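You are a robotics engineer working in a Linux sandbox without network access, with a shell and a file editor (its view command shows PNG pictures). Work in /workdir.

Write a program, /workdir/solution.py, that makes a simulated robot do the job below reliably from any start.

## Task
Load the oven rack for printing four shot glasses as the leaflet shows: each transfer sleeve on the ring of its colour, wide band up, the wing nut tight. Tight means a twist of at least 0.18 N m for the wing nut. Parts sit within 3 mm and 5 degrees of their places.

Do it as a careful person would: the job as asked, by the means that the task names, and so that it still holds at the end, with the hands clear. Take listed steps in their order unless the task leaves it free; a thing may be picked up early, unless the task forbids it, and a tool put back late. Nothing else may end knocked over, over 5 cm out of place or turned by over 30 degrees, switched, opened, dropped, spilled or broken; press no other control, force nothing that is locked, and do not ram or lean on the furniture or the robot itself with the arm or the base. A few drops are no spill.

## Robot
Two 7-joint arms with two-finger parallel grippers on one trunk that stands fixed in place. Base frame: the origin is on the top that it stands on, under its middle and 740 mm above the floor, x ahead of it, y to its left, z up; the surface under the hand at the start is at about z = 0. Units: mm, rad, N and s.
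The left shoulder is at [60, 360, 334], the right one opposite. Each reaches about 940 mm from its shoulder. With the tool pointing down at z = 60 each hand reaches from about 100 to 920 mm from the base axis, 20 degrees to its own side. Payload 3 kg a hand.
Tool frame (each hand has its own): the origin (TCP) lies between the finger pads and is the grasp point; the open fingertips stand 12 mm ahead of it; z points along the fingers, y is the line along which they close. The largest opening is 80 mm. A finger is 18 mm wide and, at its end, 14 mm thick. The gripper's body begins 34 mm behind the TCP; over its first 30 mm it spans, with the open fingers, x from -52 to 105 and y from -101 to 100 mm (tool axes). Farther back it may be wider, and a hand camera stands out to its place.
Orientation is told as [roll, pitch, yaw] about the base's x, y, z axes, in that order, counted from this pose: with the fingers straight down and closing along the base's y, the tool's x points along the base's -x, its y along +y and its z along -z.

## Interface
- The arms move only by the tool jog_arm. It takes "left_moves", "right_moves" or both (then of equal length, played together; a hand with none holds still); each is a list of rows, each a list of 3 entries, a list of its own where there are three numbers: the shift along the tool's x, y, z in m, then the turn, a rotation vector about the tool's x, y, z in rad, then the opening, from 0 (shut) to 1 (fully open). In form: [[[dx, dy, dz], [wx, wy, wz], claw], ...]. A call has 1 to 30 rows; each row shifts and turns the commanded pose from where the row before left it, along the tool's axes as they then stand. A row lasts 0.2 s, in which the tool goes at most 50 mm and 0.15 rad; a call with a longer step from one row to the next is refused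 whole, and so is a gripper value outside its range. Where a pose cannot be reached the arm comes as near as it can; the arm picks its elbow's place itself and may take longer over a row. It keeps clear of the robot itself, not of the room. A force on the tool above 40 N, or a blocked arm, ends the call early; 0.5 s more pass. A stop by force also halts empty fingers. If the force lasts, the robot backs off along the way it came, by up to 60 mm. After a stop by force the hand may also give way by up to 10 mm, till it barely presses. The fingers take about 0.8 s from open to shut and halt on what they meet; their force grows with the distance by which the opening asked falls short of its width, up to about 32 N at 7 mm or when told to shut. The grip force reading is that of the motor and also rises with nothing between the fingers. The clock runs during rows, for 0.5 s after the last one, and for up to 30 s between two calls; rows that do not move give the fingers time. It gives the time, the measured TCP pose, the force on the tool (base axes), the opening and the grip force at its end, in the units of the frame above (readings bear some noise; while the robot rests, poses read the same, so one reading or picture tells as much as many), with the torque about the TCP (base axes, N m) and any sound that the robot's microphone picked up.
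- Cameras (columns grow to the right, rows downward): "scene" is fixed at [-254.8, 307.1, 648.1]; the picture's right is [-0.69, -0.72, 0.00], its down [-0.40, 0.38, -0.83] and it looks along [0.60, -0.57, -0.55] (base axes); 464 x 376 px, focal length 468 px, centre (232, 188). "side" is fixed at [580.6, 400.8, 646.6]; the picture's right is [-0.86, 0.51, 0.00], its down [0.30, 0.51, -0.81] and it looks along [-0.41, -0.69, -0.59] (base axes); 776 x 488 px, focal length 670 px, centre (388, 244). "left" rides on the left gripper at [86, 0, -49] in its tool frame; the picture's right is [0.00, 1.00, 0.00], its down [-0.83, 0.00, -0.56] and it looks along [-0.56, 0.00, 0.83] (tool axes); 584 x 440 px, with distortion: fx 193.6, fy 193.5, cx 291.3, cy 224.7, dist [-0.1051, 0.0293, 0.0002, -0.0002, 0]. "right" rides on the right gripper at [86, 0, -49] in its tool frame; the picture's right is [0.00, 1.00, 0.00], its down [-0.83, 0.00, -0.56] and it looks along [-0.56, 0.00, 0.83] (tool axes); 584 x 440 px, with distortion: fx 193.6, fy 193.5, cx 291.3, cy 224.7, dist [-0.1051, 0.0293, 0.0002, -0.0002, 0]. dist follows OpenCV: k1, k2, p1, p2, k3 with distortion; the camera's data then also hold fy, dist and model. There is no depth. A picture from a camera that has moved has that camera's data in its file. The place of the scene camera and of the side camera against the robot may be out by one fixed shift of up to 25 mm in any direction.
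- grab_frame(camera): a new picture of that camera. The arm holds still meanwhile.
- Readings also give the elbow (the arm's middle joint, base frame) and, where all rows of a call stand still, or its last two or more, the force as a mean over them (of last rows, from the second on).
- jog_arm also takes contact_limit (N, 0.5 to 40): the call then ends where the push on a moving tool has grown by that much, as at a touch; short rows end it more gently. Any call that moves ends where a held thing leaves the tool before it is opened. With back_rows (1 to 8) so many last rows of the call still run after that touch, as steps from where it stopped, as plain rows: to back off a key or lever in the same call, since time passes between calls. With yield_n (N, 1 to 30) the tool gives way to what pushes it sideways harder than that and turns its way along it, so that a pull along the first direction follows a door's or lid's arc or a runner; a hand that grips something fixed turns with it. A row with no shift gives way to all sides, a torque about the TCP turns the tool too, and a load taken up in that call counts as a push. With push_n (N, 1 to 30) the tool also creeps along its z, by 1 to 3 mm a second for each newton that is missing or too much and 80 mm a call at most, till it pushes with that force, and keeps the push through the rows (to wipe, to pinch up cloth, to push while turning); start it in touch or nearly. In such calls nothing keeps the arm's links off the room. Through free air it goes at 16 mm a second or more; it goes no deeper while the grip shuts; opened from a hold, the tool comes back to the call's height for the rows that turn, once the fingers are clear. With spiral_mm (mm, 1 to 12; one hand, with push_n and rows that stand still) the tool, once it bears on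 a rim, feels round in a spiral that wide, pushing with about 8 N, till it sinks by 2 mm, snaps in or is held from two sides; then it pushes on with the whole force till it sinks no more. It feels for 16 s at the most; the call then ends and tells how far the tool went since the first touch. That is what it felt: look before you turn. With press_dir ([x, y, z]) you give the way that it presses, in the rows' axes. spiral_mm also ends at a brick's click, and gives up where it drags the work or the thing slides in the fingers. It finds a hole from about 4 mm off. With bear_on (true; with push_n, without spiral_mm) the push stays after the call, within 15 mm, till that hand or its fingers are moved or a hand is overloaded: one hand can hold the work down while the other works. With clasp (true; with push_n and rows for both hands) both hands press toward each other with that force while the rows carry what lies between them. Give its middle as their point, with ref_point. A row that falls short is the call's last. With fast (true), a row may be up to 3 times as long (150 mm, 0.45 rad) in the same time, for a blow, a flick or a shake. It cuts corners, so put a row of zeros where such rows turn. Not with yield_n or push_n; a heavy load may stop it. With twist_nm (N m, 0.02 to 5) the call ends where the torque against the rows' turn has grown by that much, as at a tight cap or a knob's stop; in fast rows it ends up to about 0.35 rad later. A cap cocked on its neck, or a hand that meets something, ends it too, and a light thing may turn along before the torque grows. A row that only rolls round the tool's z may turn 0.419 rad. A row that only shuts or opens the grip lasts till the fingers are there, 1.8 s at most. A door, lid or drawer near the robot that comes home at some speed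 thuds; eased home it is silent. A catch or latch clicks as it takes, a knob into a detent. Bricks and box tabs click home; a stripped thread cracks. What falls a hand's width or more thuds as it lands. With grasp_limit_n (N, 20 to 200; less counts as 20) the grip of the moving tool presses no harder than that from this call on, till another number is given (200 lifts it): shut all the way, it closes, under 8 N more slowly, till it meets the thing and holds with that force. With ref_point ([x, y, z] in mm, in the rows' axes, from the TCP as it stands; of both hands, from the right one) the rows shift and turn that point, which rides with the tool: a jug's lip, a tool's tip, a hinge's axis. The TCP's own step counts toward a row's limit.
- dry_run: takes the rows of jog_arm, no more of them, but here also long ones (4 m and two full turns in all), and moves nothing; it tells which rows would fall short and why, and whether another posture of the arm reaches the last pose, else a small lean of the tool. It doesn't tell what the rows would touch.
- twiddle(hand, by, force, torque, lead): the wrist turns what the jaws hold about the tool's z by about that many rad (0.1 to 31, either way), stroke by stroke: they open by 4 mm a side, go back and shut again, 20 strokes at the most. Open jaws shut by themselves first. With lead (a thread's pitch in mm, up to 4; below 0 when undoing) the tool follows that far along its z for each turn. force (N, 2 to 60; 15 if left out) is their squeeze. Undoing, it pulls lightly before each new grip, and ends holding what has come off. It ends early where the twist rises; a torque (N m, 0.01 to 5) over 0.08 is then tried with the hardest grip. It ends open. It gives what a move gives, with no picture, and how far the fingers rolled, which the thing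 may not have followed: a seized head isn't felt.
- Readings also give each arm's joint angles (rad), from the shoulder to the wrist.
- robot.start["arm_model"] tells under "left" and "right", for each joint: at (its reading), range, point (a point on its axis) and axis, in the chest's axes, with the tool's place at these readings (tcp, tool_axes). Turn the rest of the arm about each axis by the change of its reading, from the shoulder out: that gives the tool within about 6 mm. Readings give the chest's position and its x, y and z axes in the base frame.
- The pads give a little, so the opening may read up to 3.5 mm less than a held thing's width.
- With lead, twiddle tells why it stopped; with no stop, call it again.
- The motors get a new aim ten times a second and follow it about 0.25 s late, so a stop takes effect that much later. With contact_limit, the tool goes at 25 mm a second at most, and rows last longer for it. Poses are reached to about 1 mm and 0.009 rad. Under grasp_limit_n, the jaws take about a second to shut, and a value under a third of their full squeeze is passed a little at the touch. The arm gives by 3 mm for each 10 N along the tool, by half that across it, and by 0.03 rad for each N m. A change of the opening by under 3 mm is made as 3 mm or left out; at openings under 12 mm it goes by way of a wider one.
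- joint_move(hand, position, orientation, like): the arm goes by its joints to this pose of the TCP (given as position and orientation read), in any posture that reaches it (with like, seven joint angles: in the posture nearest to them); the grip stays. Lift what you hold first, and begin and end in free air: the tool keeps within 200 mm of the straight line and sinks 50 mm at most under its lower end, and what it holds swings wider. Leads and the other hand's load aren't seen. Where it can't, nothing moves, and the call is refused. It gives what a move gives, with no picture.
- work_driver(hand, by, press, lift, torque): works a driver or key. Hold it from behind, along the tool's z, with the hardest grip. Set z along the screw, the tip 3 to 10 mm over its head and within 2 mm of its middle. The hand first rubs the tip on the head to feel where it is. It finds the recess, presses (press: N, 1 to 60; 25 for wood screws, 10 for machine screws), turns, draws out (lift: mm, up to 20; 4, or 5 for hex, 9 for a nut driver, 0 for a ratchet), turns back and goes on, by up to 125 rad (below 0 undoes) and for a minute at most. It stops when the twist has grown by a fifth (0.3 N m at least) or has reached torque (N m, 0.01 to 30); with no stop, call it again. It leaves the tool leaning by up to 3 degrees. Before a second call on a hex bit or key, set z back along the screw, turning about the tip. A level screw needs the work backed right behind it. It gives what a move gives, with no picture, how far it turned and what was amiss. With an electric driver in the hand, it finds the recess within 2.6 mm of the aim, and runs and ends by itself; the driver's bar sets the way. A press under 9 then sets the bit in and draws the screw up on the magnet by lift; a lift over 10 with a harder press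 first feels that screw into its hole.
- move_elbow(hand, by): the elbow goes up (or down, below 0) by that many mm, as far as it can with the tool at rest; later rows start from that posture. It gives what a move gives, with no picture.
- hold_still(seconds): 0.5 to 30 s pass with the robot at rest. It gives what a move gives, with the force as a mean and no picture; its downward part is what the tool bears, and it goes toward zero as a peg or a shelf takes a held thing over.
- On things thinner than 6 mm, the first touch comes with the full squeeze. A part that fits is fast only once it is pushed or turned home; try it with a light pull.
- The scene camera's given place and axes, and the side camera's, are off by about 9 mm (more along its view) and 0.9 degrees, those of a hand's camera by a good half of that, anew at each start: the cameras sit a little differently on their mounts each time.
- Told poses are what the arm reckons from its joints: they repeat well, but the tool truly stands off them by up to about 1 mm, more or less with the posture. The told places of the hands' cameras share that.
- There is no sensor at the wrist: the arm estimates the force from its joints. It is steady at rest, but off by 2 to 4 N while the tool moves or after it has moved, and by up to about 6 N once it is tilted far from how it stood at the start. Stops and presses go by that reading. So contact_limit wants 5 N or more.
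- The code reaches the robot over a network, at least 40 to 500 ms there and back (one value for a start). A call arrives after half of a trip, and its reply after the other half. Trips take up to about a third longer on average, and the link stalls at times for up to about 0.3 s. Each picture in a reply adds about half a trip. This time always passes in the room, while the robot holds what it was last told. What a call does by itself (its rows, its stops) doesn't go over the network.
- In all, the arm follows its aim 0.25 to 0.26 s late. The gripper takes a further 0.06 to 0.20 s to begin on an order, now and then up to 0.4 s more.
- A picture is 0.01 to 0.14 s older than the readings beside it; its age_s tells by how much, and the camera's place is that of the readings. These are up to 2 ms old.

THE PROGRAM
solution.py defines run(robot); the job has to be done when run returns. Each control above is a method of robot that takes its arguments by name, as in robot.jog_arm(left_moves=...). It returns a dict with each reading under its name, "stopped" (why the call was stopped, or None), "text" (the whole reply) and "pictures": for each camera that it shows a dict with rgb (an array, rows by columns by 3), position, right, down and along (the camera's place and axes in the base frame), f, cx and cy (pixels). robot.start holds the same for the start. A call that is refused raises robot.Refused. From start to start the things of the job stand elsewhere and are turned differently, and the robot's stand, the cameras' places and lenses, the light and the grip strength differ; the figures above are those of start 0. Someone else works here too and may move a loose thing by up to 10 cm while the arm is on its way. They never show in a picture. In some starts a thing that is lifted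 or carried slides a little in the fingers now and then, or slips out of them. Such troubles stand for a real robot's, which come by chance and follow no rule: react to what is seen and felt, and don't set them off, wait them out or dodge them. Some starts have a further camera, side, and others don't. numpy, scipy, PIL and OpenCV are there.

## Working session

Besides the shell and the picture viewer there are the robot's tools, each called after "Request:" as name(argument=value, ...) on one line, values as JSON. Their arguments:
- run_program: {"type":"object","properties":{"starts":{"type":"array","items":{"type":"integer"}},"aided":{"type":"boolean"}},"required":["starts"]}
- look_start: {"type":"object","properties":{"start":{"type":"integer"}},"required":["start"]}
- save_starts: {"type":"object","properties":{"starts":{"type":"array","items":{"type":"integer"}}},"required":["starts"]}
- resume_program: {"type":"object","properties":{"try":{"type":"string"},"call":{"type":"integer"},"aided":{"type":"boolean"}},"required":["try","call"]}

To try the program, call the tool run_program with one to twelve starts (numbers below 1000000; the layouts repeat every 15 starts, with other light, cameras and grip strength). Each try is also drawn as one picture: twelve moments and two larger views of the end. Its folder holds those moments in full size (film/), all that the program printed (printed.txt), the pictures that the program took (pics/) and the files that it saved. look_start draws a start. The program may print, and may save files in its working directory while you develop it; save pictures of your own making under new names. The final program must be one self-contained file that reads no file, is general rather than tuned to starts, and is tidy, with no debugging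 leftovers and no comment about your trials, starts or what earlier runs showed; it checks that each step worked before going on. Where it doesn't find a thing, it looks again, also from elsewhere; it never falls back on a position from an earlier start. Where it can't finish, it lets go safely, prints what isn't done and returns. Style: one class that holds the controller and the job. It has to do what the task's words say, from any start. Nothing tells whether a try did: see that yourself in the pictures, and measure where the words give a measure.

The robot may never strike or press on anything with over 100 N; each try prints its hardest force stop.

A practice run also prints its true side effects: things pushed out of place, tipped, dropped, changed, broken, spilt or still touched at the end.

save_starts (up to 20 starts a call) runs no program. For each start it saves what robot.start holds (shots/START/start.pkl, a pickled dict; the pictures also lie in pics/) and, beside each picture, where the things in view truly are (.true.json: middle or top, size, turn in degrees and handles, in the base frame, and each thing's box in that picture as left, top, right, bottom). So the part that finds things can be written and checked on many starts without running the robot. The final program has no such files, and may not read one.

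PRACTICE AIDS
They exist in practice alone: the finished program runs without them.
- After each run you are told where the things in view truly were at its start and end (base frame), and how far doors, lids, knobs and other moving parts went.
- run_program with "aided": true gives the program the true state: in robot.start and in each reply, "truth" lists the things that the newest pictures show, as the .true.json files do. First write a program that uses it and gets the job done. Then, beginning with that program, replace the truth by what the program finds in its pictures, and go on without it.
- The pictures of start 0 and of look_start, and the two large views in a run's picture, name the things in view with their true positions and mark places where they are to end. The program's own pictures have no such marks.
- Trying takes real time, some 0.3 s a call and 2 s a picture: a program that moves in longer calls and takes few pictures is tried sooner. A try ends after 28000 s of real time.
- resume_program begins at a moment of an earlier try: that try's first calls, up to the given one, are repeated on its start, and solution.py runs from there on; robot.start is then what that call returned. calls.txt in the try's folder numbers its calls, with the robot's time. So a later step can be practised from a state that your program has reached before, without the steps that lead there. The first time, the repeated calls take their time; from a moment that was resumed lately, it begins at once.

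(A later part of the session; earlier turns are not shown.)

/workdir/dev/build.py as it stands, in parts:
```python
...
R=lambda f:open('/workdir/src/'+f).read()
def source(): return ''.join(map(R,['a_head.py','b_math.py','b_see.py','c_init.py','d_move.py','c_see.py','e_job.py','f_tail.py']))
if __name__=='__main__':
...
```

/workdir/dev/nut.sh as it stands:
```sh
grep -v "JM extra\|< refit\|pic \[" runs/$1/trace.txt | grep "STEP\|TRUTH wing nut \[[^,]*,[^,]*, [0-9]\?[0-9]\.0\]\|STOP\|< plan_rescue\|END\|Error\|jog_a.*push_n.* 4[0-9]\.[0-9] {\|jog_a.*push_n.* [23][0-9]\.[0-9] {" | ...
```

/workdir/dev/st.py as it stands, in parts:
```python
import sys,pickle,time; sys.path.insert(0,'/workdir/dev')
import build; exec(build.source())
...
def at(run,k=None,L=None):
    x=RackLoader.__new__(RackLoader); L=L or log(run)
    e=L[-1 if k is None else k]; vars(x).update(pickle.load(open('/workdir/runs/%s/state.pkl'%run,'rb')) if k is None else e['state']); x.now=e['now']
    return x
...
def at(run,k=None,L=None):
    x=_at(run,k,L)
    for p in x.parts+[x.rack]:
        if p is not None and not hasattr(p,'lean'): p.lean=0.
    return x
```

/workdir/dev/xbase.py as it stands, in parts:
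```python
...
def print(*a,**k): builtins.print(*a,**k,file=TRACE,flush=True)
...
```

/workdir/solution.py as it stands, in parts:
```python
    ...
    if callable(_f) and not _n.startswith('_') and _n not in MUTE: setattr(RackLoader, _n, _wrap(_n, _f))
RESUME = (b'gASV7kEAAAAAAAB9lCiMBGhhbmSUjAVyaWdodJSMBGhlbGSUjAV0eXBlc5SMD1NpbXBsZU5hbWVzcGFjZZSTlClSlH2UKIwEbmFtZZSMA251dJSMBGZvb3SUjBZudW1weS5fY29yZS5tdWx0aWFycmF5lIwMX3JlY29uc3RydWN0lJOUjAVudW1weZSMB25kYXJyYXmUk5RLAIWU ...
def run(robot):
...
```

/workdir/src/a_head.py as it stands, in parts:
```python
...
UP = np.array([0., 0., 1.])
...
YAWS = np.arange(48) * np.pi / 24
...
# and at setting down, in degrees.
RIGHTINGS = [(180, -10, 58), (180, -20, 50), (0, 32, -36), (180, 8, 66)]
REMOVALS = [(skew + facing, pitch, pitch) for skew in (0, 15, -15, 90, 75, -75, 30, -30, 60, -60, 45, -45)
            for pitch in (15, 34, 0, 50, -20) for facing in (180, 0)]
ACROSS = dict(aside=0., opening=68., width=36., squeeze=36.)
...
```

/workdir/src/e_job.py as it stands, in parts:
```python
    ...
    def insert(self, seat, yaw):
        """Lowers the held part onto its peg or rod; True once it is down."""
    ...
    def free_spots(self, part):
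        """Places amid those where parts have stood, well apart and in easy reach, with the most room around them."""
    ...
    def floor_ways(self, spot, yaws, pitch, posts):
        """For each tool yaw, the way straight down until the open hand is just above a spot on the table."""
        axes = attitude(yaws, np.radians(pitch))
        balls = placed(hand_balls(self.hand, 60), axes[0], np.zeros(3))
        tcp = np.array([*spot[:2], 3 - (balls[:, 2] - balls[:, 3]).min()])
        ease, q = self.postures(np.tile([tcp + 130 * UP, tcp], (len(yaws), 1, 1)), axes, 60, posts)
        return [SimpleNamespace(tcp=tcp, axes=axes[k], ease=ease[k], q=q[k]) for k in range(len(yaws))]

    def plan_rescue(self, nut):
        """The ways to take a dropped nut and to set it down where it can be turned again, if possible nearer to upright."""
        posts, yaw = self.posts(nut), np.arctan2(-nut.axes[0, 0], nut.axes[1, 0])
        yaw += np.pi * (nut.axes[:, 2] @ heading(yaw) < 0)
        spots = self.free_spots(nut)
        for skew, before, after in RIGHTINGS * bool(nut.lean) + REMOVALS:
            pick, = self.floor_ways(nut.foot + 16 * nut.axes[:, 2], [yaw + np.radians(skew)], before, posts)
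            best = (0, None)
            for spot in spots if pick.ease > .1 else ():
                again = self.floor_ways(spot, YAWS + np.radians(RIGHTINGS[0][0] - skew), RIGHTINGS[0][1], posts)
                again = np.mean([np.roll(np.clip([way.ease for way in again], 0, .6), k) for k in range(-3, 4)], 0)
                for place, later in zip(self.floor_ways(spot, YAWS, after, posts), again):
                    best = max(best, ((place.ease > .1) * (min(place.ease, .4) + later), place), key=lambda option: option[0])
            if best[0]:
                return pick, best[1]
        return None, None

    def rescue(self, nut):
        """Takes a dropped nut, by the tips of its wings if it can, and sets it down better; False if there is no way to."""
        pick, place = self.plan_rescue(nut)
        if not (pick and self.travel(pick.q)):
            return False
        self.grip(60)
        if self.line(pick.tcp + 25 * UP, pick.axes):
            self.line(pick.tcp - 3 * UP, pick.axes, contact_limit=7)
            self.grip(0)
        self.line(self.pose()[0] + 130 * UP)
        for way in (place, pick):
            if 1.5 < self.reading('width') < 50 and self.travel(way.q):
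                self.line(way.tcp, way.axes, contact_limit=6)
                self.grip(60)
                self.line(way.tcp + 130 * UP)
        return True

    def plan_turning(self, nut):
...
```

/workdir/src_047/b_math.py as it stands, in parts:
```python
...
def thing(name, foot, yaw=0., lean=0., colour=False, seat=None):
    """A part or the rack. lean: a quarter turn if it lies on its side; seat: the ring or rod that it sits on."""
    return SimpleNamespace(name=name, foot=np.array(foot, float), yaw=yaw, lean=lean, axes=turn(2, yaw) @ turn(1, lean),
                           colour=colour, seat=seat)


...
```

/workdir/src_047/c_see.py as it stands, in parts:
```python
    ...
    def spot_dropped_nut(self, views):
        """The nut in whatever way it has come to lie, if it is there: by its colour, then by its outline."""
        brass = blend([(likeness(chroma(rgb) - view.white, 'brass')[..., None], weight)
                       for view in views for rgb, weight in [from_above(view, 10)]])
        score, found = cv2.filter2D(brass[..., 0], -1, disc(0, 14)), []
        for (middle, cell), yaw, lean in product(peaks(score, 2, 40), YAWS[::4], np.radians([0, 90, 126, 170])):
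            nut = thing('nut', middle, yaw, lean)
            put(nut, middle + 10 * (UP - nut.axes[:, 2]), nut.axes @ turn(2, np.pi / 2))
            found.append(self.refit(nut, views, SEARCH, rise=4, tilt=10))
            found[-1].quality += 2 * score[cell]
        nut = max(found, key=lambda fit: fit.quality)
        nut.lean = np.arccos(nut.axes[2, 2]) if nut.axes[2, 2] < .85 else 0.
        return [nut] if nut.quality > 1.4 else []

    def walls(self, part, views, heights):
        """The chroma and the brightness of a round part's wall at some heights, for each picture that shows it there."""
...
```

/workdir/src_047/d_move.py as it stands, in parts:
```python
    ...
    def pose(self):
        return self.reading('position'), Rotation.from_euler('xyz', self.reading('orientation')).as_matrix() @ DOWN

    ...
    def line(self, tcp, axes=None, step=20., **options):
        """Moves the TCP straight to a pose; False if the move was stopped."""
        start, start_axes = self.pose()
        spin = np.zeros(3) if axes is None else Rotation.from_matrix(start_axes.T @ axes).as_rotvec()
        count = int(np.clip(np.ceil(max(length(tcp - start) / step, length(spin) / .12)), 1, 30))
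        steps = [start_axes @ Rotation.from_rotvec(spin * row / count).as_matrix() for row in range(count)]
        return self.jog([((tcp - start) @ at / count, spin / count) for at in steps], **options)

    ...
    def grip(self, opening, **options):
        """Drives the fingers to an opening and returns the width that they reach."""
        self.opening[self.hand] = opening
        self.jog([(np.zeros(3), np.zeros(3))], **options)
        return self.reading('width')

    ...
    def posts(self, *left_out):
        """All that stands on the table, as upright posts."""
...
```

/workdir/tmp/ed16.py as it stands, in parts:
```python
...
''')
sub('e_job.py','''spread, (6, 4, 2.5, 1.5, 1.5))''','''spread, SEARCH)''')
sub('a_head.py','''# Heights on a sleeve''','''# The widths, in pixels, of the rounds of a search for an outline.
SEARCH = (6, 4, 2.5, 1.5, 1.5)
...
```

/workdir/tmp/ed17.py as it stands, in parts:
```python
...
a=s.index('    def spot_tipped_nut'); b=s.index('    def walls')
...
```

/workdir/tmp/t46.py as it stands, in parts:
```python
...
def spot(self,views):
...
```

Request:
resume_program(try="047_start167", call=430, aided=true)

```text
start 167: the program ran to its end; ended at 2465 s after 894 calls; force stops 3, the hardest at 40 N; side effects: none; picture: runs/050_start167/film.png
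truly, at the start (base frame, mm): oven rack middle [239.0, -287.0, 59.0], turned -90.0 degrees; white shot glass middle [177.0, -420.0, 40.0], turned -105.0 degrees; sunrise transfer sleeve middle [303.0, -422.0, 37.0], turned -103.0 degrees; silicone wrap middle [237.0, -137.0, 32.0], turned -86.0 degrees; white shot glass middle [381.0, -329.0, 40.0], turned -99.0 degrees; flower transfer sleeve middle [218.0, -494.0, 37.0], turned -66.0 degrees; silicone wrap middle [101.0, -93.0, 32.0], turned -77.0 degrees; white shot glass middle [460.0, -367.0, 40.0], turned -110.0 degrees; mountain transfer sleeve middle [429.0, -486.0, 37.0], turned -58.0 degrees; silicone wrap middle [314.0, -138.0, 32.0], turned -77.0 degrees; white shot glass middle [371.0, -405.0, 40.0], turned -124.0 degrees; wave transfer sleeve middle [314.0, -494.0, 37.0], turned -20.0 degrees; silicone wrap middle [235.0, -46.0, 32.0], turned -90.0 degrees; hold-down cross middle [431.0, -116.0, 8.0], turned -93.0 degrees; wing nut middle [445.0, -304.0, 11.0], turned -2.0 degrees; shipping label middle [412.0, 35.0, 75.0], turned -90.0 degrees
truly, at the end (base frame, mm): oven rack middle [272.0, -266.0, 59.0], turned -90.0 degrees; white shot glass middle [314.0, -224.0, 48.0], turned -14.0 degrees; sunrise transfer sleeve middle [228.0, -223.0, 45.0], turned -89.0 degrees; silicone wrap middle [314.0, -310.0, 40.0], turned -108.0 degrees; white shot glass middle [229.0, -223.0, 48.0], turned 6.0 degrees; flower transfer sleeve middle [228.0, -309.0, 45.0], turned -144.0 degrees; silicone wrap middle [314.0, -223.0, 40.0], turned 20.0 degrees; white shot glass middle [228.0, -310.0, 48.0], turned 84.0 degrees; mountain transfer sleeve middle [314.0, -310.0, 45.0], turned -112.0 degrees; silicone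 wrap middle [227.0, -223.0, 40.0], turned -62.0 degrees; white shot glass middle [314.0, -310.0, 48.0], turned -146.0 degrees; wave transfer sleeve middle [315.0, -223.0, 45.0], turned -35.0 degrees; silicone wrap middle [228.0, -308.0, 40.0], turned -142.0 degrees; hold-down cross middle [272.0, -266.0, 96.0], turned 0.0 degrees; wing nut middle [428.0, -500.0, 8.0], turned -129.0 degrees; leaflet middle [613.0, -245.0, 139.0], turned -92.0 degrees
```

```bash
cd /workdir; bash dev/nut.sh 050_start167
```

```text
 < plan_rescue <nut [ 505.25 -299.94 9.54] y-37 tilt93.7 q2.37> = [{tcp=[ 494.46 -288.17 17.21] ease=0.64} {tcp=[ 415. -385. 17.21] ease=0.43}] (3s)
 #460 jog_a r t661 [493.9, -287.5, 15.3] [0, 34, 162] 0.17 w 59.9 0.2 {'contact_limit': 7} STOP stopped in row 2 (right hand): the force on the tool changed by as much as was asked; the comm
 TRUTH wing nut [401.0, -379.0, 9.0] yaw 152.0 tilt 90 [-7.0, 24.0]
 < plan_rescue <nut [ 406.46 -368.59 10. ] y85 tilt95.6 q2.15> = [{tcp=[ 399.06 -382.69 17.21] ease=0.67} {tcp=[ 415. -400. 26.18] ease=0.84}]
 #499 jog_a r t749 [398.3, -382.3, 15.2] [0, 32, -119] 0.0 w 59.9 0.1 {'contact_limit': 7} STOP stopped in row 2 (right hand): the force on the tool passed its limit at 40 N (the readings ar
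 TRUTH wing nut [414.0, -401.0, 11.0] yaw -24.0 tilt 0 [0.0, 22.0]
STEP recovered 0 after 2 rescues
STEP drop [ 417.24 -324.83 165. ]
 TRUTH wing nut [514.0, -222.0, 11.0] yaw 61.0 tilt 180 [0.0, 22.0]
 < plan_rescue <nut [ 514.87 -221.25 21.07] y-120 tilt178.4 q2.18> = [{tcp=[ 514.57 -221.59 17.01] ease=0.21} {tcp=[ 415. -460. 17.01] ease=0.95}]
 TRUTH wing nut [400.0, -456.0, 9.0] yaw 28.0 tilt 90 [-7.0, 24.0]
 < plan_rescue <nut [ 393.96 -447.02 9.17] y129 tilt93.0 q2.44> = [{tcp=[ 402. -460.82 16.6 ] ease=1.25} {tcp=[ 415. -475. 23.42] ease=0.35}]
 TRUTH wing nut [413.0, -473.0, 11.0] yaw 70.0 tilt 0 [0.0, 22.0]
 #656 jog_a r t1075 [437.2, -437.3, 168.7] [0, 34, 55] 0.12 w 0.0 32.8 STOP stopped in row 7 (right hand): the held thing left the tool; the commanded pose is now the measured one {'heard': 
 TRUTH wing nut [387.0, -390.0, 9.0] yaw -58.0 tilt 90 [-7.0, 24.0]
 < plan_rescue <nut [ 395.64 -382.59 10.25] y54 tilt96.1 q2.17> = [{tcp=[ 382.54 -391.62 16.83] ease=0.82} {tcp=[ 415. -445. 16.83] ease=1.33}]
 #684 jog_a r t1134 [382.4, -391.7, 14.2] [0, 15, 18] 0.15 w 60.3 0.0 {'contact_limit': 7} STOP stopped in row 2 (right hand): the force on the tool passed its limit at 40 N (the readings ar
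 #686 jog_a r t1138 [381.8, -392.0, 116.1] [0, 15, 17] -0.11 w 0.0 33.4 STOP stopped in row 6 (right hand): the held thing left the tool; the commanded pose is now the measured one 
 TRUTH wing nut [308.0, -413.0, 11.0] yaw 170.0 tilt 0 [0.0, 22.0]
 #716 jog_a r t1193 [309.6, -414.6, 41.6] [0, 34, -25] -0.27 w 0.0 32.9 STOP stopped in row 4 (right hand): the held thing left the tool; the commanded pose is now the measured one 
 TRUTH wing nut [310.0, -409.0, 11.0] yaw -177.0 tilt 0 [0.0, 22.0]
STEP recovered 1 after 5 rescues
STEP drop [ 469.38 -262.84 165. ]
 TRUTH wing nut [400.0, -261.0, 9.0] yaw -149.0 tilt 90 [-7.0, 24.0]
 < plan_rescue <nut [ 405.86 -270.5 10.21] y-43 tilt95.0 q2.17> = [{tcp=[ 397.03 -257.23 17.21] ease=0.49} {tcp=[ 415. -445. 17.21] ease=0.76}]
 TRUTH wing nut [418.0, -443.0, 9.0] yaw -68.0 tilt 90 [-7.0, 24.0]
 < plan_rescue <nut [ 428.5 -437.27 11.42] y62 tilt99.4 q2.08> = [{tcp=[ 414.35 -444.26 16.6 ] ease=1.30} {tcp=[ 415. -475. 23.42] ease=0.35}]
 #818 jog_a r t1402 [414.2, -442.5, 114.0] [0, -10, 24] -0.08 w 0.0 28.6 STOP stopped in row 6 (right hand): the held thing left the tool; the commanded pose is now the measured one 
 TRUTH wing nut [424.0, -451.0, 11.0] yaw -94.0 tilt 0 [0.0, 22.0]
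STEP recovered 2 after 2 rescues
STEP drop [ 422.9 -319.83 165. ]
 TRUTH wing nut [484.0, -308.0, 11.0] yaw 18.0 tilt 180 [0.0, 22.0]
 < plan_rescue <nut [ 483.74 -307.8 22.64] y-162 tilt178.6 q2.10> = [{tcp=[ 483.64 -308.19 17.21] ease=1.26} {tcp=[ 415. -475. 17.21] ease=0.70}] (3s)
 #885 jog_a r t1534 [484.0, -308.1, 15.7] [0, 34, -162] -0.09 w 49.2 2.9 STOP stopped in row 1 (right hand): the force on the tool passed its limit at 40 N (the readings are from after the s
 < plan_rescue <nut [ 485.19 -307.75 21.37] y-162 tilt177.8 q2.06> = [{tcp=[ 484.61 -307.91 17.21] ease=1.12} {tcp=[ 415. -385. 17.21] ease=0.48}] (3s)
 #917 jog_a r t1603 [484.4, -307.9, 15.5] [1, 34, -161] -0.02 w 60.3 0.0 {'contact_limit': 7} STOP stopped in row 2 (right hand): the force on the tool changed by as much as was asked; the c
 TRUTH wing nut [414.0, -385.0, 11.0] yaw -150.0 tilt 180 [0.0, 22.0]
 < plan_rescue <nut [ 414.08 -385.55 21.56] y29 tilt178.6 q2.13> = [{tcp=[ 413.95 -385.19 16.6 ] ease=0.74} {tcp=[ 415. -460. 23.42] ease=0.59}]
 #958 joint r t1687 [316.0, -486.5, 151.5] [-40, 55, 21] 0.29 w 0.0 22.4 q [-1.4, -0.5, 1.6, 2.9, -0.6, 0.9, -0.2] STOP stopped (right hand): the held thing left the tool; the commanded pose
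 TRUTH wing nut [367.0, -548.0, 9.0] yaw -119.0 tilt 90 [-7.0, 24.0]
 < plan_rescue <nut [ 376.94 -553.95 7.64] y-34 tilt88.6 q2.28> = [{tcp=[ 363.06 -545.99 16.92] ease=0.78} {tcp=[ 415. -400. 16.92] ease=0.58}]
 TRUTH wing nut [419.0, -402.0, 9.0] yaw 61.0 tilt 90 [-7.0, 24.0]
 < plan_rescue <nut [ 409.06 -397.41 8.81] y158 tilt91.8 q2.31> = [{tcp=[ 423.19 -404.91 16.6 ] ease=0.34} {tcp=[ 415. -475. 23.42] ease=0.35}]
 #1024 jog_a r t1828 [422.9, -404.3, 124.8] [0, -10, 151] -0.18 w 0.0 29.9 STOP stopped in row 7 (right hand): the held thing left the tool; the commanded pose is now the measured one 
 TRUTH wing nut [377.0, -379.0, 11.0] yaw -95.0 tilt 0 [0.0, 22.0]
STEP recovered 3 after 5 rescues
STEP drop [ 417.36 -315.98 165. ]
 TRUTH wing nut [468.0, -387.0, 11.0] yaw 133.0 tilt 180 [0.0, 22.0]
 < plan_rescue <nut [ 467.8 -387.4 21.02] y130 tilt177.8 q1.94> = [{tcp=[ 467.39 -387.87 17.01] ease=0.50} {tcp=[ 415. -445. 16.92] ease=1.01}]
 TRUTH wing nut [415.0, -451.0, 8.0] yaw -171.0 tilt 126 [-6.0, 22.0]
 < plan_rescue <nut [ 413.77 -442.05 14.81] y-170 tilt125.6 q2.35> = [{tcp=[ 415.77 -454.92 16.6 ] ease=1.26} {tcp=[ 415. -430. 23.42] ease=0.20}]
 #1133 jog_a r t2052 [415.6, -455.0, 13.7] [0, -10, 99] 0.0 w 59.6 0.1 {'contact_limit': 7} STOP stopped in row 2 (right hand): the force on the tool changed by as much as was asked; the com
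 TRUTH wing nut [417.0, -448.0, 8.0] yaw -176.0 tilt 126 [-6.0, 22.0]
 < plan_rescue <nut [ 415.8 -439.25 14.35] y-176 tilt127.1 q2.33> = [{tcp=[ 416.65 -451.99 16.6 ] ease=1.27} {tcp=[ 415. -430. 23.42] ease=0.20}]
 < plan_rescue <nut [ 416.45 -438.43 13.72] y-177 tilt125.3 q2.32> = [{tcp=[ 416.68 -451.49 16.6 ] ease=1.27} {tcp=[ 415. -460. 23.42] ease=0.62}]
 TRUTH wing nut [414.0, -477.0, 8.0] yaw -180.0 tilt 126 [-6.0, 22.0]
 < plan_rescue <nut [ 414.65 -468.76 13.67] y-180 tilt124.5 q2.23> = [{tcp=[ 414.7 -481.94 16.5 ] ease=1.12} {tcp=[ 415. -475. 32.41] ease=0.37}]
 TRUTH wing nut [416.0, -492.0, 8.0] yaw -173.0 tilt 126 [-6.0, 22.0]
 < plan_rescue <nut [ 414.94 -482.76 15.04] y-171 tilt126.7 q2.39> = [{tcp=[ 416.41 -495.5 16.83] ease=0.66} {tcp=[ 415. -325. 16.83] ease=1.03}]
 TRUTH wing nut [413.0, -323.0, 8.0] yaw -135.0 tilt 126 [-6.0, 22.0]
 < plan_rescue <nut [ 406.04 -316.66 14.9 ] y-136 tilt128.6 q2.18> = [{tcp=[ 414.98 -325.39 16.6 ] ease=1.26} {tcp=[ 415. -490. 23.42] ease=0.60}]
STEP FAILED 4
END real 1267 s, robot 2465 s, 1323 calls, 278 pics
```

```bash
cd /workdir; cat > tmp/p6.py <<'E'
import sys; sys.path.insert(0,'/workdir/dev'); from sub import sub
sub('a_head.py','RIGHTINGS = [(180, -10, 58), (180, -20, 50), (0, 32, -36), (180, 8, 66)]',
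'RIGHTINGS = [(180, -10, 58), (180, -20, 50), (0, 32, -36), (180, -25, 72), (180, -20, 70), (0, 36, -52), (180, 8, 66)]')
sub('e_job.py','''        tcp = np.array([*spot[:2], 3 - (balls[:, 2] - balls[:, 3]).min()])
''','''        tcp = np.array([*spot[:2], max(1 - (balls[:, 2] - balls[:, 3]).min(), 1.2 + abs(axes[0, 2]) @ (9, 0, 12))])
''',
'''        spots = self.free_spots(nut)
        for skew, before, after in RIGHTINGS * bool(nut.lean) + REMOVALS:
''','''        spots = self.free_spots(nut)
        rightings = sorted(RIGHTINGS * bool(nut.lean), key=lambda way: max(np.degrees(nut.lean) - abs(way[2] - way[1]), 30))
        for skew, before, after in rightings + REMOVALS:
''',
'''        if self.line(pick.tcp + 25 * UP, pick.axes):
            self.line(pick.tcp - 3 * UP, pick.axes, contact_limit=7)
            self.grip(0)
        self.line(self.pose()[0] + 130 * UP)
''','''        if self.line(pick.tcp + 25 * UP, pick.axes):
            self.line(pick.tcp, pick.axes, contact_limit=7)
            self.grip(0, grasp_limit_n=20)
        self.line(self.pose()[0] + 130 * UP)
''',
'''                self.line(way.tcp, way.axes, contact_limit=6)
                self.grip(60)
                self.line(way.tcp + 130 * UP)
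        return True
''','''                self.line(way.tcp + 2 * UP, way.axes, contact_limit=6)
                self.grip(60)
                self.line(way.tcp + 130 * UP)
        self.grip(60, grasp_limit_n=200)
        return True
''')
E
python tmp/p6.py; python - <<'E'
exec(open('/workdir/dev/st.py').read())
x=at('047_start167')
for p in (-52,-36,-25,-20,-10,0,8,15,32,36,50,58,66,70,72):
    w=x.floor_ways((415,-460),YAWS,p,x.posts()); print(p,w[0].tcp[2].round(1),sum(a.ease>.1 for a in w),max(a.ease for a in w).round(2))
E
grep -n "fetch <nut" -A24 runs/047_start161/trace.txt | grep "#\|fetch" | cut -c1-150; grep -c REFUSED runs/047_start161/trace.txt
```

```text
-52 53.4 7 0.86
-36 24.2 23 1.01
-25 15.9 28 1.13
-20 15.6 31 1.12
-10 14.6 44 1.06
0 14.0 48 1.07
8 14.5 44 1.07
15 15.1 43 1.12
32 16.1 32 1.2
36 16.2 23 1.14
50 15.8 7 0.78
58 21.4 3 0.61
66 30.4 1 0.35
70 34.7 1 0.25
72 36.9 1 0.11
969:   > fetch <nut [ 443.09 -448.91    0.  ] y144 q0.68> {sort={height=22.00 radius=9.00 hold=13.00 opening=34.00 width=17.00 entry=118.00 seat=111.0
971-      #396 joint r t484 [394.4, -213.6, 131.4] [-7, 5, 3] F [-1.1, 0.0, -1.8] Tz -0.23 w 39.7 0.1 q [-0.9, -0.5, 1.5, 2.7, 0.7, 0.8, -0.1]   
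973-      #397 joint r t486 [440.7, -195.8, 143.2] [17, -8, -57] F [1.5, -0.6, -2.4] Tz -0.13 w 39.7 0.1 q [-1.0, -0.5, 1.7, 2.7, 1.4, 0.4, 0.5]   
975-      #398 joint r t488 [430.5, -248.4, 160.9] [34, 11, -120] F [2.7, 1.4, -3.5] Tz -0.16 w 39.7 0.2 q [-1.0, -0.6, 1.8, 2.7, 2.0, 0.0, 1.1]   
977-      #399 joint r t489 [408.9, -424.0, 169.4] [0, 26, 144] F [1.5, -0.6, -1.8] Tz -0.17 w 39.7 0.2 q [-1.3, -0.2, 1.4, 2.6, 2.5, -0.3, 1.4]   
978-      #400 jog_a r t490 [408.9, -423.7, 169.4] [0, 26, 144] F [2.3, 0.1, -1.6] Tz -0.22 w 33.6 0.1   
979-      #401 pic [115]
982-      #402 jog_a r t492 [441.5, -446.2, 41.6] [0, 26, 143] F [0.9, 1.2, -2.6] Tz -0.31 w 33.6 0.1   
983-      #403 pic [116]
986-      #404 jog_a r t493 [440.8, -447.7, 41.0] [0, 26, 144] F [-0.2, 1.1, -2.2] Tz -0.2 w 33.6 0.2   
987-      #405 jog_a r t495 [441.0, -446.6, 16.2] [0, 26, 144] F [1.0, 1.1, -2.1] Tz -0.16 w 33.6 0.0 {'contact_limit': 7}  
988-      #406 jog_a r t496 [440.9, -446.6, 16.2] [0, 26, 144] F [0.9, 1.0, -1.8] Tz -0.16 w 17.0 33.0   
989-      #407 jog_a r t498 [441.0, -447.3, 42.9] [0, 26, 144] F [-0.3, -0.2, -3.3] Tz -0.1 w 17.0 33.3   
990-      #408 jog_a r t500 [408.6, -423.6, 169.3] [0, 26, 144] F [1.4, -1.9, -3.0] Tz -0.08 w 17.0 32.9   
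991-      #409 pic [117]
993-   < fetch  = True (8s)
0
```

```bash
cd /workdir; cat > tmp/p6.py <<'E'
import sys; sys.path.insert(0,'/workdir/dev'); from sub import sub
sub('a_head.py','RIGHTINGS = [(180, -10, 58), (180, -20, 50), (0, 32, -36), (180, -25, 72), (180, -20, 70), (0, 36, -52), (180, 8, 66)]',
'''RIGHTINGS = [(180, -10, 58), (180, -20, 50), (0, 32, -36), (0, 46, -24), (180, -25, 66), (0, 46, -46), (180, -25, 58),
             (0, 46, -36), (180, 8, 66)]''')
E
python tmp/p6.py; sed -i "s/x.held = None; x.opening\['right'\] = 34/x.held = None; x.grip(40)/; s/for n in range(7)/for n in range(9)/; s/n = 9; break/n = 99; break/; s/if n == 9: break/if n == 99: break/; s/trial in range(7)/trial in range(6)/" dev/drop.txt;  sed 's/HOME/np.array([443., -449, 0])/' dev/drop.txt > tmp/code.txt; python dev/build.py resume 047_start161 408 tmp/code.txt
```

```text
state of call 403 ['load_all', 'load_next', 'transfer', 'fetch', 'sight'] -> resume at call 408
1724 lines
```

Request:
resume_program(try="047_start161", call=408, aided=true)

```text
start 161: the program ran to its end; ended at 2373 s after 998 calls; force stops 0; side effects: none; picture: runs/051_start161/film.png
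truly, at the start (base frame, mm): oven rack middle [293.0, -384.0, 59.0], turned -89.0 degrees; white shot glass middle [130.0, -490.0, 40.0], turned -101.0 degrees; sunrise transfer sleeve middle [366.0, -599.0, 37.0], turned -89.0 degrees; silicone wrap middle [150.0, -267.0, 32.0], turned -106.0 degrees; white shot glass middle [248.0, -513.0, 40.0], turned -80.0 degrees; flower transfer sleeve middle [100.0, -583.0, 37.0], turned -84.0 degrees; silicone wrap middle [234.0, -191.0, 32.0], turned -78.0 degrees; white shot glass middle [341.0, -525.0, 40.0], turned -89.0 degrees; mountain transfer sleeve middle [443.0, -622.0, 37.0], turned -67.0 degrees; silicone wrap middle [305.0, -248.0, 32.0], turned -90.0 degrees; white shot glass middle [430.0, -510.0, 40.0], turned -112.0 degrees; wave transfer sleeve middle [291.0, -603.0, 37.0], turned -37.0 degrees; silicone wrap middle [322.0, -174.0, 32.0], turned -85.0 degrees; hold-down cross middle [424.0, -225.0, 8.0], turned -87.0 degrees; wing nut middle [443.0, -449.0, 11.0], turned -36.0 degrees; leaflet middle [585.0, -441.0, 139.0], turned -90.0 degrees
truly, at the end (base frame, mm): oven rack middle [293.0, -384.0, 59.0], turned -89.0 degrees; white shot glass middle [336.0, -426.0, 48.0], turned -123.0 degrees; sunrise transfer sleeve middle [250.0, -342.0, 45.0], turned -118.0 degrees; silicone wrap middle [337.0, -426.0, 40.0], turned 166.0 degrees; white shot glass middle [336.0, -340.0, 48.0], turned -71.0 degrees; flower transfer sleeve middle [251.0, -427.0, 45.0], turned 161.0 degrees; silicone wrap middle [336.0, -340.0, 40.0], turned -101.0 degrees; white shot glass middle [251.0, -428.0, 48.0], turned -132.0 degrees; mountain transfer sleeve middle [337.0, -427.0, 45.0], turned 155.0 degrees;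 silicone wrap middle [251.0, -428.0, 40.0], turned -157.0 degrees; white shot glass middle [249.0, -342.0, 48.0], turned -171.0 degrees; wave transfer sleeve middle [336.0, -341.0, 45.0], turned -74.0 degrees; silicone wrap middle [250.0, -342.0, 40.0], turned 170.0 degrees; hold-down cross middle [294.0, -383.0, 96.0], turned 91.0 degrees; wing nut middle [410.0, -366.0, 9.0], turned 112.0 degrees; leaflet middle [585.0, -441.0, 139.0], turned -90.0 degrees
```

```bash
cd /workdir; bash dev/nut.sh 051_start161
```

```text
STEP recovered 0 after 0 rescues
STEP drop [ 453.09 -431.21 165. ]
 TRUTH wing nut [472.0, -489.0, 9.0] yaw 108.0 tilt 90 [-7.0, 24.0]
 < plan_rescue <nut [ 462.45 -488.78 8.68] y-165 tilt90.0 q2.06> = [{tcp=[ 477.9 -484.65 15.55] ease=0.40} {tcp=[ 400. -520. 15.55] ease=0.56}]
 #481 jog_a r t634 [477.8, -484.4, 57.5] [0, -20, 14] -0.08 w 9.9 0.0 STOP stopped in row 3 (right hand): the held thing left the tool; the commanded pose is now the measured one 
 TRUTH wing nut [474.0, -483.0, 9.0] yaw 98.0 tilt 90 [-7.0, 24.0]
 < plan_rescue <nut [ 463.8 -485.89 8.64] y5 tilt91.7 q2.20> = [None None]
 < plan_rescue <nut [ 463.8 -485.89 8.64] y5 tilt91.7 q2.20> = [{tcp=[ 479.46 -482.64 15.81] ease=0.11} {tcp=[ 355. -550. 15.81] ease=0.36}]
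 #521 jog_a r t710 [479.3, -482.4, 34.2] [0, 50, -168] -0.26 w 59.6 0.1 {'contact_limit': 7} STOP stopped in row 2 (right hand): the force on the tool changed by as much as was asked; the co
 < plan_rescue <nut [ 463.46 -485.75 8.61] y9 tilt90.3 q2.25> = [{tcp=[ 479.23 -483.04 15.55] ease=0.69} {tcp=[ 385. -520. 15.55] ease=1.06}]
 #555 jog_a r t776 [478.0, -485.5, 22.5] [1, -20, 10] -0.24 w 26.9 16.0 {'grasp_limit_n': 20} STOP stopped in row 1 (right hand): the held thing left the tool; the commanded pose is now the 
 #556 jog_a r t777 [478.0, -483.5, 56.6] [1, -20, 10] -0.03 w 9.9 0.0 STOP stopped in row 3 (right hand): the held thing left the tool; the commanded pose is now the measured one 
 TRUTH wing nut [474.0, -483.0, 11.0] yaw 136.0 tilt 0 [0.0, 22.0]
 #597 jog_a r t852 [469.9, -482.0, 17.1] [-4, 33, 155] -0.28 w 33.6 0.0 {'contact_limit': 7} STOP stopped in row 2 (right hand): the force on the tool changed by as much as was asked; the co
STEP recovered 1 after 4 rescues
STEP drop [ 453.74 -428.18 165. ]
 TRUTH wing nut [407.0, -377.0, 9.0] yaw -32.0 tilt 90 [-7.0, 24.0]
 < plan_rescue <nut [ 413.4 -367.2 9.63] y-134 tilt94.4 q2.03> = [{tcp=[ 404.87 -380.68 14. ] ease=0.13} {tcp=[ 385. -520. 14.] ease=0.89}]
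 TRUTH wing nut [393.0, -516.0, 9.0] yaw 28.0 tilt 90 [-7.0, 24.0]
 < plan_rescue <nut [ 388.15 -506.29 9.69] y-71 tilt92.8 q2.21> = [{tcp=[ 395.25 -520.61 14.6 ] ease=1.03} {tcp=[ 355. -595. 21.42] ease=0.81}]
 #717 jog_a r t1079 [397.3, -521.7, 19.7] [-1, -10, 118] -0.02 w 17.4 8.3 {'grasp_limit_n': 20} STOP stopped in row 1 (right hand): the held thing left the tool; the commanded pose is now th
 TRUTH wing nut [354.0, -587.0, 11.0] yaw -100.0 tilt 0 [0.0, 22.0]
STEP recovered 2 after 2 rescues
STEP drop [ 433.73 -434.18 165. ]
 TRUTH wing nut [475.0, -378.0, 9.0] yaw 147.0 tilt 90 [-7.0, 24.0]
 < plan_rescue <nut [ 469.37 -386.44 8.44] y53 tilt91.1 q2.09> = [None None]
 < plan_rescue <nut [ 469.37 -386.44 8.44] y53 tilt91.1 q2.09> = [None None]
 < plan_rescue <nut [ 469.37 -386.44 8.44] y53 tilt91.1 q2.09> = [None None]
 < plan_rescue <nut [ 470.29 -386.83 8.48] y62 tilt89.4 q2.07> = [{tcp=[ 478.24 -372.94 15.55] ease=0.10} {tcp=[ 400. -580. 15.55] ease=0.70}]
 TRUTH wing nut [395.0, -574.0, 9.0] yaw 149.0 tilt 90 [-7.0, 24.0]
 < plan_rescue <nut [ 388.1 -583.53 9.28] y50 tilt91.6 q2.09> = [{tcp=[ 397.11 -570.32 14.6 ] ease=1.03} {tcp=[ 355. -565. 21.42] ease=0.22}]
 #857 jog_a r t1350 [399.4, -570.4, 21.0] [0, -10, -124] -0.07 w 27.1 14.8 {'grasp_limit_n': 20} STOP stopped in row 1 (right hand): the held thing left the tool; the commanded pose is now t
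 #858 jog_a r t1352 [397.8, -570.3, 56.8] [0, -10, -124] -0.03 w 10.7 0.0 STOP stopped in row 3 (right hand): the held thing left the tool; the commanded pose is now the measured one 
 TRUTH wing nut [396.0, -597.0, 9.0] yaw 158.0 tilt 90 [-7.0, 24.0]
 < plan_rescue <nut [ 400.77 -587.38 8.61] y-116 tilt91.0 q2.28> = [{tcp=[ 394.41 -602.06 15.12] ease=0.55} {tcp=[ 400. -580. 15.12] ease=0.94}]
 TRUTH wing nut [407.0, -580.0, 9.0] yaw 92.0 tilt 90 [-7.0, 24.0]
 < plan_rescue <nut [ 417.41 -578.93 9.48] y-179 tilt90.2 q2.07> = [{tcp=[ 401.42 -579.51 14.6 ] ease=0.94} {tcp=[ 355. -595. 21.42] ease=0.81}]
 #935 jog_a r t1509 [403.4, -579.8, 21.8] [-1, -10, 2] -0.15 w 26.0 14.0 {'grasp_limit_n': 20} STOP stopped in row 1 (right hand): the held thing left the tool; the commanded pose is now the
 #936 jog_a r t1510 [402.2, -579.9, 65.1] [-1, -10, 3] -0.08 w 0.0 8.4 STOP stopped in row 3 (right hand): the held thing left the tool; the commanded pose is now the measured one 
 TRUTH wing nut [401.0, -550.0, 9.0] yaw 38.0 tilt 90 [-7.0, 24.0]
 < plan_rescue <nut [ 402.57 -549.13 21.55] y-134 tilt166.2 q2.22> = [{tcp=[ 398.85 -548.32 15.88] ease=0.67} {tcp=[ 355. -565. 30.41] ease=0.15}]
 TRUTH wing nut [363.0, -565.0, 11.0] yaw -75.0 tilt 0 [0.0, 22.0]
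 #1008 jog_a r t1640 [362.2, -562.2, 17.6] [-6, 35, 70] -0.19 w 34.2 0.5 {'contact_limit': 7} STOP stopped in row 2 (right hand): the force on the tool changed by as much as was asked; the c
 #1041 jog_a r t1695 [363.1, -560.8, 16.0] [-3, 44, 73] -0.21 w 34.2 0.1 {'contact_limit': 7} STOP stopped in row 2 (right hand): the force on the tool changed by as much as was asked; the c
STEP recovered 3 after 8 rescues
STEP drop [ 437.84 -435.73 165. ]
 TRUTH wing nut [473.0, -515.0, 9.0] yaw -95.0 tilt 90 [-7.0, 24.0]
 < plan_rescue <nut [ 462.15 -513.59 8.55] y0 tilt89.2 q2.16> = [{tcp=[ 478.13 -514.4 16.18] ease=0.20} {tcp=[ 355. -565. 16.18] ease=1.12}]
 TRUTH wing nut [361.0, -565.0, 9.0] yaw 88.0 tilt 90 [-7.0, 24.0]
 < plan_rescue <nut [ 371.98 -565.75 9.29] y177 tilt90.1 q2.04> = [{tcp=[ 355.99 -565.1 14.6 ] ease=1.01} {tcp=[ 355. -565. 21.42] ease=0.22}]
 #1158 jog_a r t1908 [356.5, -565.2, 57.3] [0, -10, -2] -0.25 w 4.8 0.0 STOP stopped in row 3 (right hand): the held thing left the tool; the commanded pose is now the measured one 
 TRUTH wing nut [380.0, -558.0, 9.0] yaw 113.0 tilt 90 [-7.0, 24.0]
 < plan_rescue <nut [ 369.16 -562.02 10.54] y-150 tilt92.4 q2.18> = [{tcp=[ 383.79 -555.59 14.6 ] ease=1.02} {tcp=[ 385. -550. 21.42] ease=0.53}]
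 #1200 jog_a r t1990 [384.8, -557.5, 18.7] [0, -10, -157] -0.08 w 16.4 18.7 {'grasp_limit_n': 20} STOP stopped in row 1 (right hand): the held thing left the tool; the commanded pose is now 
 TRUTH wing nut [378.0, -553.0, 11.0] yaw 172.0 tilt 0 [0.0, 22.0]
STEP recovered 4 after 3 rescues
STEP drop [ 432.99 -454.84 165. ]
 TRUTH wing nut [364.0, -495.0, 9.0] yaw 30.0 tilt 90 [-7.0, 24.0]
 < plan_rescue <nut [ 370.37 -504.81 13.15] y-24 tilt106.9 q1.94> = [{tcp=[ 361.78 -492.14 16.18] ease=0.62} {tcp=[ 355. -550. 16.18] ease=0.75}]
 TRUTH wing nut [356.0, -547.0, 9.0] yaw 162.0 tilt 90 [-7.0, 24.0]
 < plan_rescue <nut [ 360.2 -537.39 9.64] y87 tilt94.4 q2.19> = [{tcp=[ 354.98 -552.47 14.6 ] ease=1.04} {tcp=[ 400. -640. 21.42] ease=0.47}]
 TRUTH wing nut [399.0, -639.0, 11.0] yaw -160.0 tilt 0 [0.0, 22.0]
 < plan_rescue <nut [ 396.35 -630.03 6.76] y5 tilt73.5 q2.23> = [{tcp=[ 400.65 -644.76 15.81] ease=0.68} {tcp=[ 385. -565. 15.81] ease=0.44}]
 TRUTH wing nut [386.0, -560.0, 11.0] yaw 177.0 tilt 0 [0.0, 22.0]
STEP recovered 5 after 3 rescues
STEP drop [ 426.6 -414.55 165. ]
END real 1266 s, robot 2373 s, 1406 calls, 307 pics
```

```bash
cd /workdir; cat > tmp/p6.py <<'E'
import sys; sys.path.insert(0,'/workdir/dev'); from sub import sub
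sub('a_head.py','for pitch in (15, 34, 0, 50, -20)','for pitch in (15, 34, 0, 46, -20)')
sub('e_job.py','''        if self.line(pick.tcp + 25 * UP, pick.axes):
            self.line(pick.tcp, pick.axes, contact_limit=7)
            self.grip(0, grasp_limit_n=20)
''','''        if self.line(pick.tcp + 25 * UP, pick.axes) and self.line(pick.tcp + UP, pick.axes, contact_limit=7):
            self.line(pick.tcp - 2.8 * UP, pick.axes, step=.3)
            self.grip(0)
''',
'''        self.grip(60, grasp_limit_n=200)
''','')
sub('c_see.py','''        nut.lean = np.arccos(nut.axes[2, 2]) if nut.axes[2, 2] < .85 else 0.
        return [nut] if nut.quality > 1.4 else []
''','''        nut.lean = np.arccos(nut.axes[2, 2])
        upright = thing('nut', nut.foot * (1, 1, nut.foot[2] > 4), nut.yaw)
        return [nut if nut.lean > .55 else upright] if nut.quality > 1.4 else []
''')
E
python tmp/p6.py; python dev/build.py resume 047_start161 408 tmp/code.txt
```

```text
state of call 403 ['load_all', 'load_next', 'transfer', 'fetch', 'sight'] -> resume at call 408
1724 lines
```

Request:
resume_program(try="047_start161", call=408, aided=true)

```text
start 161: the program ran to its end; ended at 996 s after 270 calls; force stops 0; side effects: none; picture: runs/052_start161/film.png
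truly, at the start (base frame, mm): oven rack middle [293.0, -384.0, 59.0], turned -89.0 degrees; white shot glass middle [130.0, -490.0, 40.0], turned -101.0 degrees; sunrise transfer sleeve middle [366.0, -599.0, 37.0], turned -89.0 degrees; silicone wrap middle [150.0, -267.0, 32.0], turned -106.0 degrees; white shot glass middle [248.0, -513.0, 40.0], turned -80.0 degrees; flower transfer sleeve middle [100.0, -583.0, 37.0], turned -84.0 degrees; silicone wrap middle [234.0, -191.0, 32.0], turned -78.0 degrees; white shot glass middle [341.0, -525.0, 40.0], turned -89.0 degrees; mountain transfer sleeve middle [443.0, -622.0, 37.0], turned -67.0 degrees; silicone wrap middle [305.0, -248.0, 32.0], turned -90.0 degrees; white shot glass middle [430.0, -510.0, 40.0], turned -112.0 degrees; wave transfer sleeve middle [291.0, -603.0, 37.0], turned -37.0 degrees; silicone wrap middle [322.0, -174.0, 32.0], turned -85.0 degrees; hold-down cross middle [424.0, -225.0, 8.0], turned -87.0 degrees; wing nut middle [443.0, -449.0, 11.0], turned -36.0 degrees; leaflet middle [585.0, -441.0, 139.0], turned -90.0 degrees
truly, at the end (base frame, mm): oven rack middle [293.0, -384.0, 59.0], turned -89.0 degrees; white shot glass middle [336.0, -426.0, 48.0], turned -123.0 degrees; sunrise transfer sleeve middle [250.0, -342.0, 45.0], turned -118.0 degrees; silicone wrap middle [337.0, -426.0, 40.0], turned 166.0 degrees; white shot glass middle [336.0, -340.0, 48.0], turned -71.0 degrees; flower transfer sleeve middle [251.0, -427.0, 45.0], turned 161.0 degrees; silicone wrap middle [336.0, -340.0, 40.0], turned -101.0 degrees; white shot glass middle [251.0, -428.0, 48.0], turned -132.0 degrees; mountain transfer sleeve middle [337.0, -427.0, 45.0], turned 155.0 degrees;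 silicone wrap middle [251.0, -428.0, 40.0], turned -157.0 degrees; white shot glass middle [249.0, -342.0, 48.0], turned -171.0 degrees; wave transfer sleeve middle [336.0, -341.0, 45.0], turned -74.0 degrees; silicone wrap middle [250.0, -342.0, 40.0], turned 170.0 degrees; hold-down cross middle [294.0, -383.0, 96.0], turned 91.0 degrees; wing nut middle [274.0, -463.0, 16.0], turned 9.0 degrees; shipping label middle [412.0, -65.0, 75.0], turned -90.0 degrees
```

```bash
cd /workdir; bash dev/nut.sh 052_start161
```

```text
STEP recovered 0 after 0 rescues
STEP drop [ 433.7 -522.87 165. ]
 TRUTH wing nut [269.0, -478.0, 11.0] yaw -19.0 tilt 180 [0.0, 22.0]
 < plan_rescue <nut [ 272.57 -488.83 14.75] y-4 tilt121.3 q1.55> = [None None]
 < plan_rescue <nut [ 272.57 -488.83 14.75] y-4 tilt121.3 q1.55> = [None None]
 < plan_rescue <nut [ 272.57 -488.83 14.75] y-4 tilt121.3 q1.55> = [None None]
 < plan_rescue <nut [ 269.26 -478.5 21.14] y156 tilt176.7 q1.77> = [None None]
 < plan_rescue <nut [ 269.26 -478.5 21.14] y156 tilt176.7 q1.77> = [None None]
 < plan_rescue <nut [ 269.26 -478.5 21.14] y156 tilt176.7 q1.77> = [{tcp=[ 268.61 -477.85 16.18] ease=0.24} {tcp=[ 385. -565. 16.18] ease=0.62}]
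 #506 jog_a r t691 [268.7, -478.1, 19.3] [0, 34, -84] 0.02 w 59.6 0.1 {'contact_limit': 7} STOP stopped in row 2 (right hand): the force on the tool changed by as much as was asked; the comm
 TRUTH wing nut [274.0, -463.0, 16.0] yaw 9.0 tilt 131 [1.0, 31.0]
 < plan_rescue <nut [ 272.92 -453.47 22.31] y-171 tilt127.4 q1.63> = [None None]
 < plan_rescue <nut [ 272.92 -453.47 22.31] y-171 tilt127.4 q1.63> = [None None]
 < plan_rescue <nut [ 272.92 -453.47 22.31] y-171 tilt127.4 q1.63> = [None None]
 < plan_rescue <nut [ 271.56 -454.24 21.38] y-176 tilt129.4 q1.68> = [None None]
 < plan_rescue <nut [ 271.56 -454.24 21.38] y-176 tilt129.4 q1.68> = [None None]
 < plan_rescue <nut [ 271.56 -454.24 21.38] y-176 tilt129.4 q1.68> = [None None]
 < plan_rescue <nut [ 272.25 -453.87 21.63] y-170 tilt128.6 q1.61> = [None None]
 < plan_rescue <nut [ 272.25 -453.87 21.63] y-170 tilt128.6 q1.61> = [None None]
 < plan_rescue <nut [ 272.25 -453.87 21.63] y-170 tilt128.6 q1.61> = [None None]
 < plan_rescue <nut [ 272.34 -454.53 21.78] y-172 tilt131.3 q1.67> = [None None]
 < plan_rescue <nut [ 272.34 -454.53 21.78] y-172 tilt131.3 q1.67> = [None None]
 < plan_rescue <nut [ 272.34 -454.53 21.78] y-172 tilt131.3 q1.67> = [None None]
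 < plan_rescue <nut [ 272.09 -453.66 22.91] y-176 tilt128.9 q1.67> = [None None]
 < plan_rescue <nut [ 272.09 -453.66 22.91] y-176 tilt128.9 q1.67> = [None None]
 < plan_rescue <nut [ 272.09 -453.66 22.91] y-176 tilt128.9 q1.67> = [None None]
 < plan_rescue <nut [ 272.85 -454.07 22.47] y-171 tilt130.1 q1.71> = [None None]
 < plan_rescue <nut [ 272.85 -454.07 22.47] y-171 tilt130.1 q1.71> = [None None]
 < plan_rescue <nut [ 272.85 -454.07 22.47] y-171 tilt130.1 q1.71> = [None None]
STEP FAILED 1
END real 416 s, robot 995 s, 678 calls, 112 pics
```

Request:
resume_program(try="047_start161", call=408, aided=true)

```text
start 161: the program ran to its end; ended at 1176 s after 369 calls; force stops 0; side effects: none; picture: runs/053_start161/film.png
truly, at the start (base frame, mm): oven rack middle [293.0, -384.0, 59.0], turned -89.0 degrees; white shot glass middle [130.0, -490.0, 40.0], turned -101.0 degrees; sunrise transfer sleeve middle [366.0, -599.0, 37.0], turned -89.0 degrees; silicone wrap middle [150.0, -267.0, 32.0], turned -106.0 degrees; white shot glass middle [248.0, -513.0, 40.0], turned -80.0 degrees; flower transfer sleeve middle [100.0, -583.0, 37.0], turned -84.0 degrees; silicone wrap middle [234.0, -191.0, 32.0], turned -78.0 degrees; white shot glass middle [341.0, -525.0, 40.0], turned -89.0 degrees; mountain transfer sleeve middle [443.0, -622.0, 37.0], turned -67.0 degrees; silicone wrap middle [305.0, -248.0, 32.0], turned -90.0 degrees; white shot glass middle [430.0, -510.0, 40.0], turned -112.0 degrees; wave transfer sleeve middle [291.0, -603.0, 37.0], turned -37.0 degrees; silicone wrap middle [322.0, -174.0, 32.0], turned -85.0 degrees; hold-down cross middle [424.0, -225.0, 8.0], turned -87.0 degrees; wing nut middle [443.0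, -449.0, 11.0], turned -36.0 degrees; leaflet middle [585.0, -441.0, 139.0], turned -90.0 degrees
truly, at the end (base frame, mm): oven rack middle [293.0, -384.0, 59.0], turned -89.0 degrees; white shot glass middle [336.0, -426.0, 48.0], turned -123.0 degrees; sunrise transfer sleeve middle [250.0, -342.0, 45.0], turned -118.0 degrees; silicone wrap middle [337.0, -426.0, 40.0], turned 166.0 degrees; white shot glass middle [336.0, -340.0, 48.0], turned -71.0 degrees; flower transfer sleeve middle [251.0, -427.0, 45.0], turned 161.0 degrees; silicone wrap middle [336.0, -340.0, 40.0], turned -101.0 degrees; white shot glass middle [251.0, -428.0, 48.0], turned -132.0 degrees; mountain transfer sleeve middle [337.0, -427.0, 45.0], turned 155.0 degrees; silicone wrap middle [251.0, -428.0, 40.0], turned -157.0 degrees; white shot glass middle [249.0, -342.0, 48.0], turned -171.0 degrees; wave transfer sleeve middle [336.0, -341.0, 45.0], turned -74.0 degrees; silicone wrap middle [250.0, -342.0, 40.0], turned 170.0 degrees; hold-down cross middle [294.0, -383.0, 96.0], turned 91.0 degrees; wing nut middle [491.0, -537.0, 11.0], turned 98.0 degrees; shipping label middle [412.0, -65.0, 75.0], turned -90.0 degrees
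```

```bash
cd /workdir; bash dev/nut.sh 053_start161 | uniq
```

```text
STEP recovered 0 after 0 rescues
STEP drop [ 452.99 -437.42 165. ]
 TRUTH wing nut [435.0, -385.0, 9.0] yaw -93.0 tilt 90 [-7.0, 24.0]
 < plan_rescue <nut [ 423.85 -383.29 8.63] y-7 tilt90.9 q2.08> = [{tcp=[ 439.8 -384.47 15.12] ease=0.16} {tcp=[ 385. -595. 15.12] ease=1.11}]
 TRUTH wing nut [383.0, -600.0, 9.0] yaw -27.0 tilt 90 [-7.0, 24.0]
 < plan_rescue <nut [ 376.26 -604.76 18.16] y-9 tilt130.2 q2.19> = [{tcp=[ 385.05 -596.27 16.01] ease=1.08} {tcp=[ 355. -565. 42.62] ease=0.49}]
 TRUTH wing nut [363.0, -563.0, 11.0] yaw -93.0 tilt 0 [0.0, 22.0]
STEP recovered 1 after 2 rescues
STEP drop [ 442.33 -427.65 165. ]
 TRUTH wing nut [491.0, -537.0, 11.0] yaw 98.0 tilt 0 [0.0, 22.0]
 < plan_rescue <nut [ 489.77 -536.9 13.59] y64 tilt172.8 q1.82> = [None None]
 < plan_rescue <nut [ 485.4 -532.99 12.32] y-83 tilt126.5 q1.88> = [None None]
 < plan_rescue <nut [ 490.89 -538.04 0. ] y99> = [None None]
 < plan_rescue <nut [ 484.23 -534.16 14.12] y-89 tilt128.6 q1.89> = [None None]
 < plan_rescue <nut [ 483.07 -528.97 15.17] y-83 tilt126.5 q1.83> = [None None]
 < plan_rescue <nut [ 484.7 -538.5 8.73] y-51 tilt99.3 q1.87> = [None None]
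 < plan_rescue <nut [ 490.9 -537.37 0. ] y97> = [None None]
 < plan_rescue <nut [ 485.07 -533.02 11.68] y-78 tilt124.8 q1.88> = [None None]
 < plan_rescue <nut [ 491.94 -536.94 -0. ] y98> = [None None]
STEP FAILED 2
END real 565 s, robot 1176 s, 776 calls, 149 pics
```

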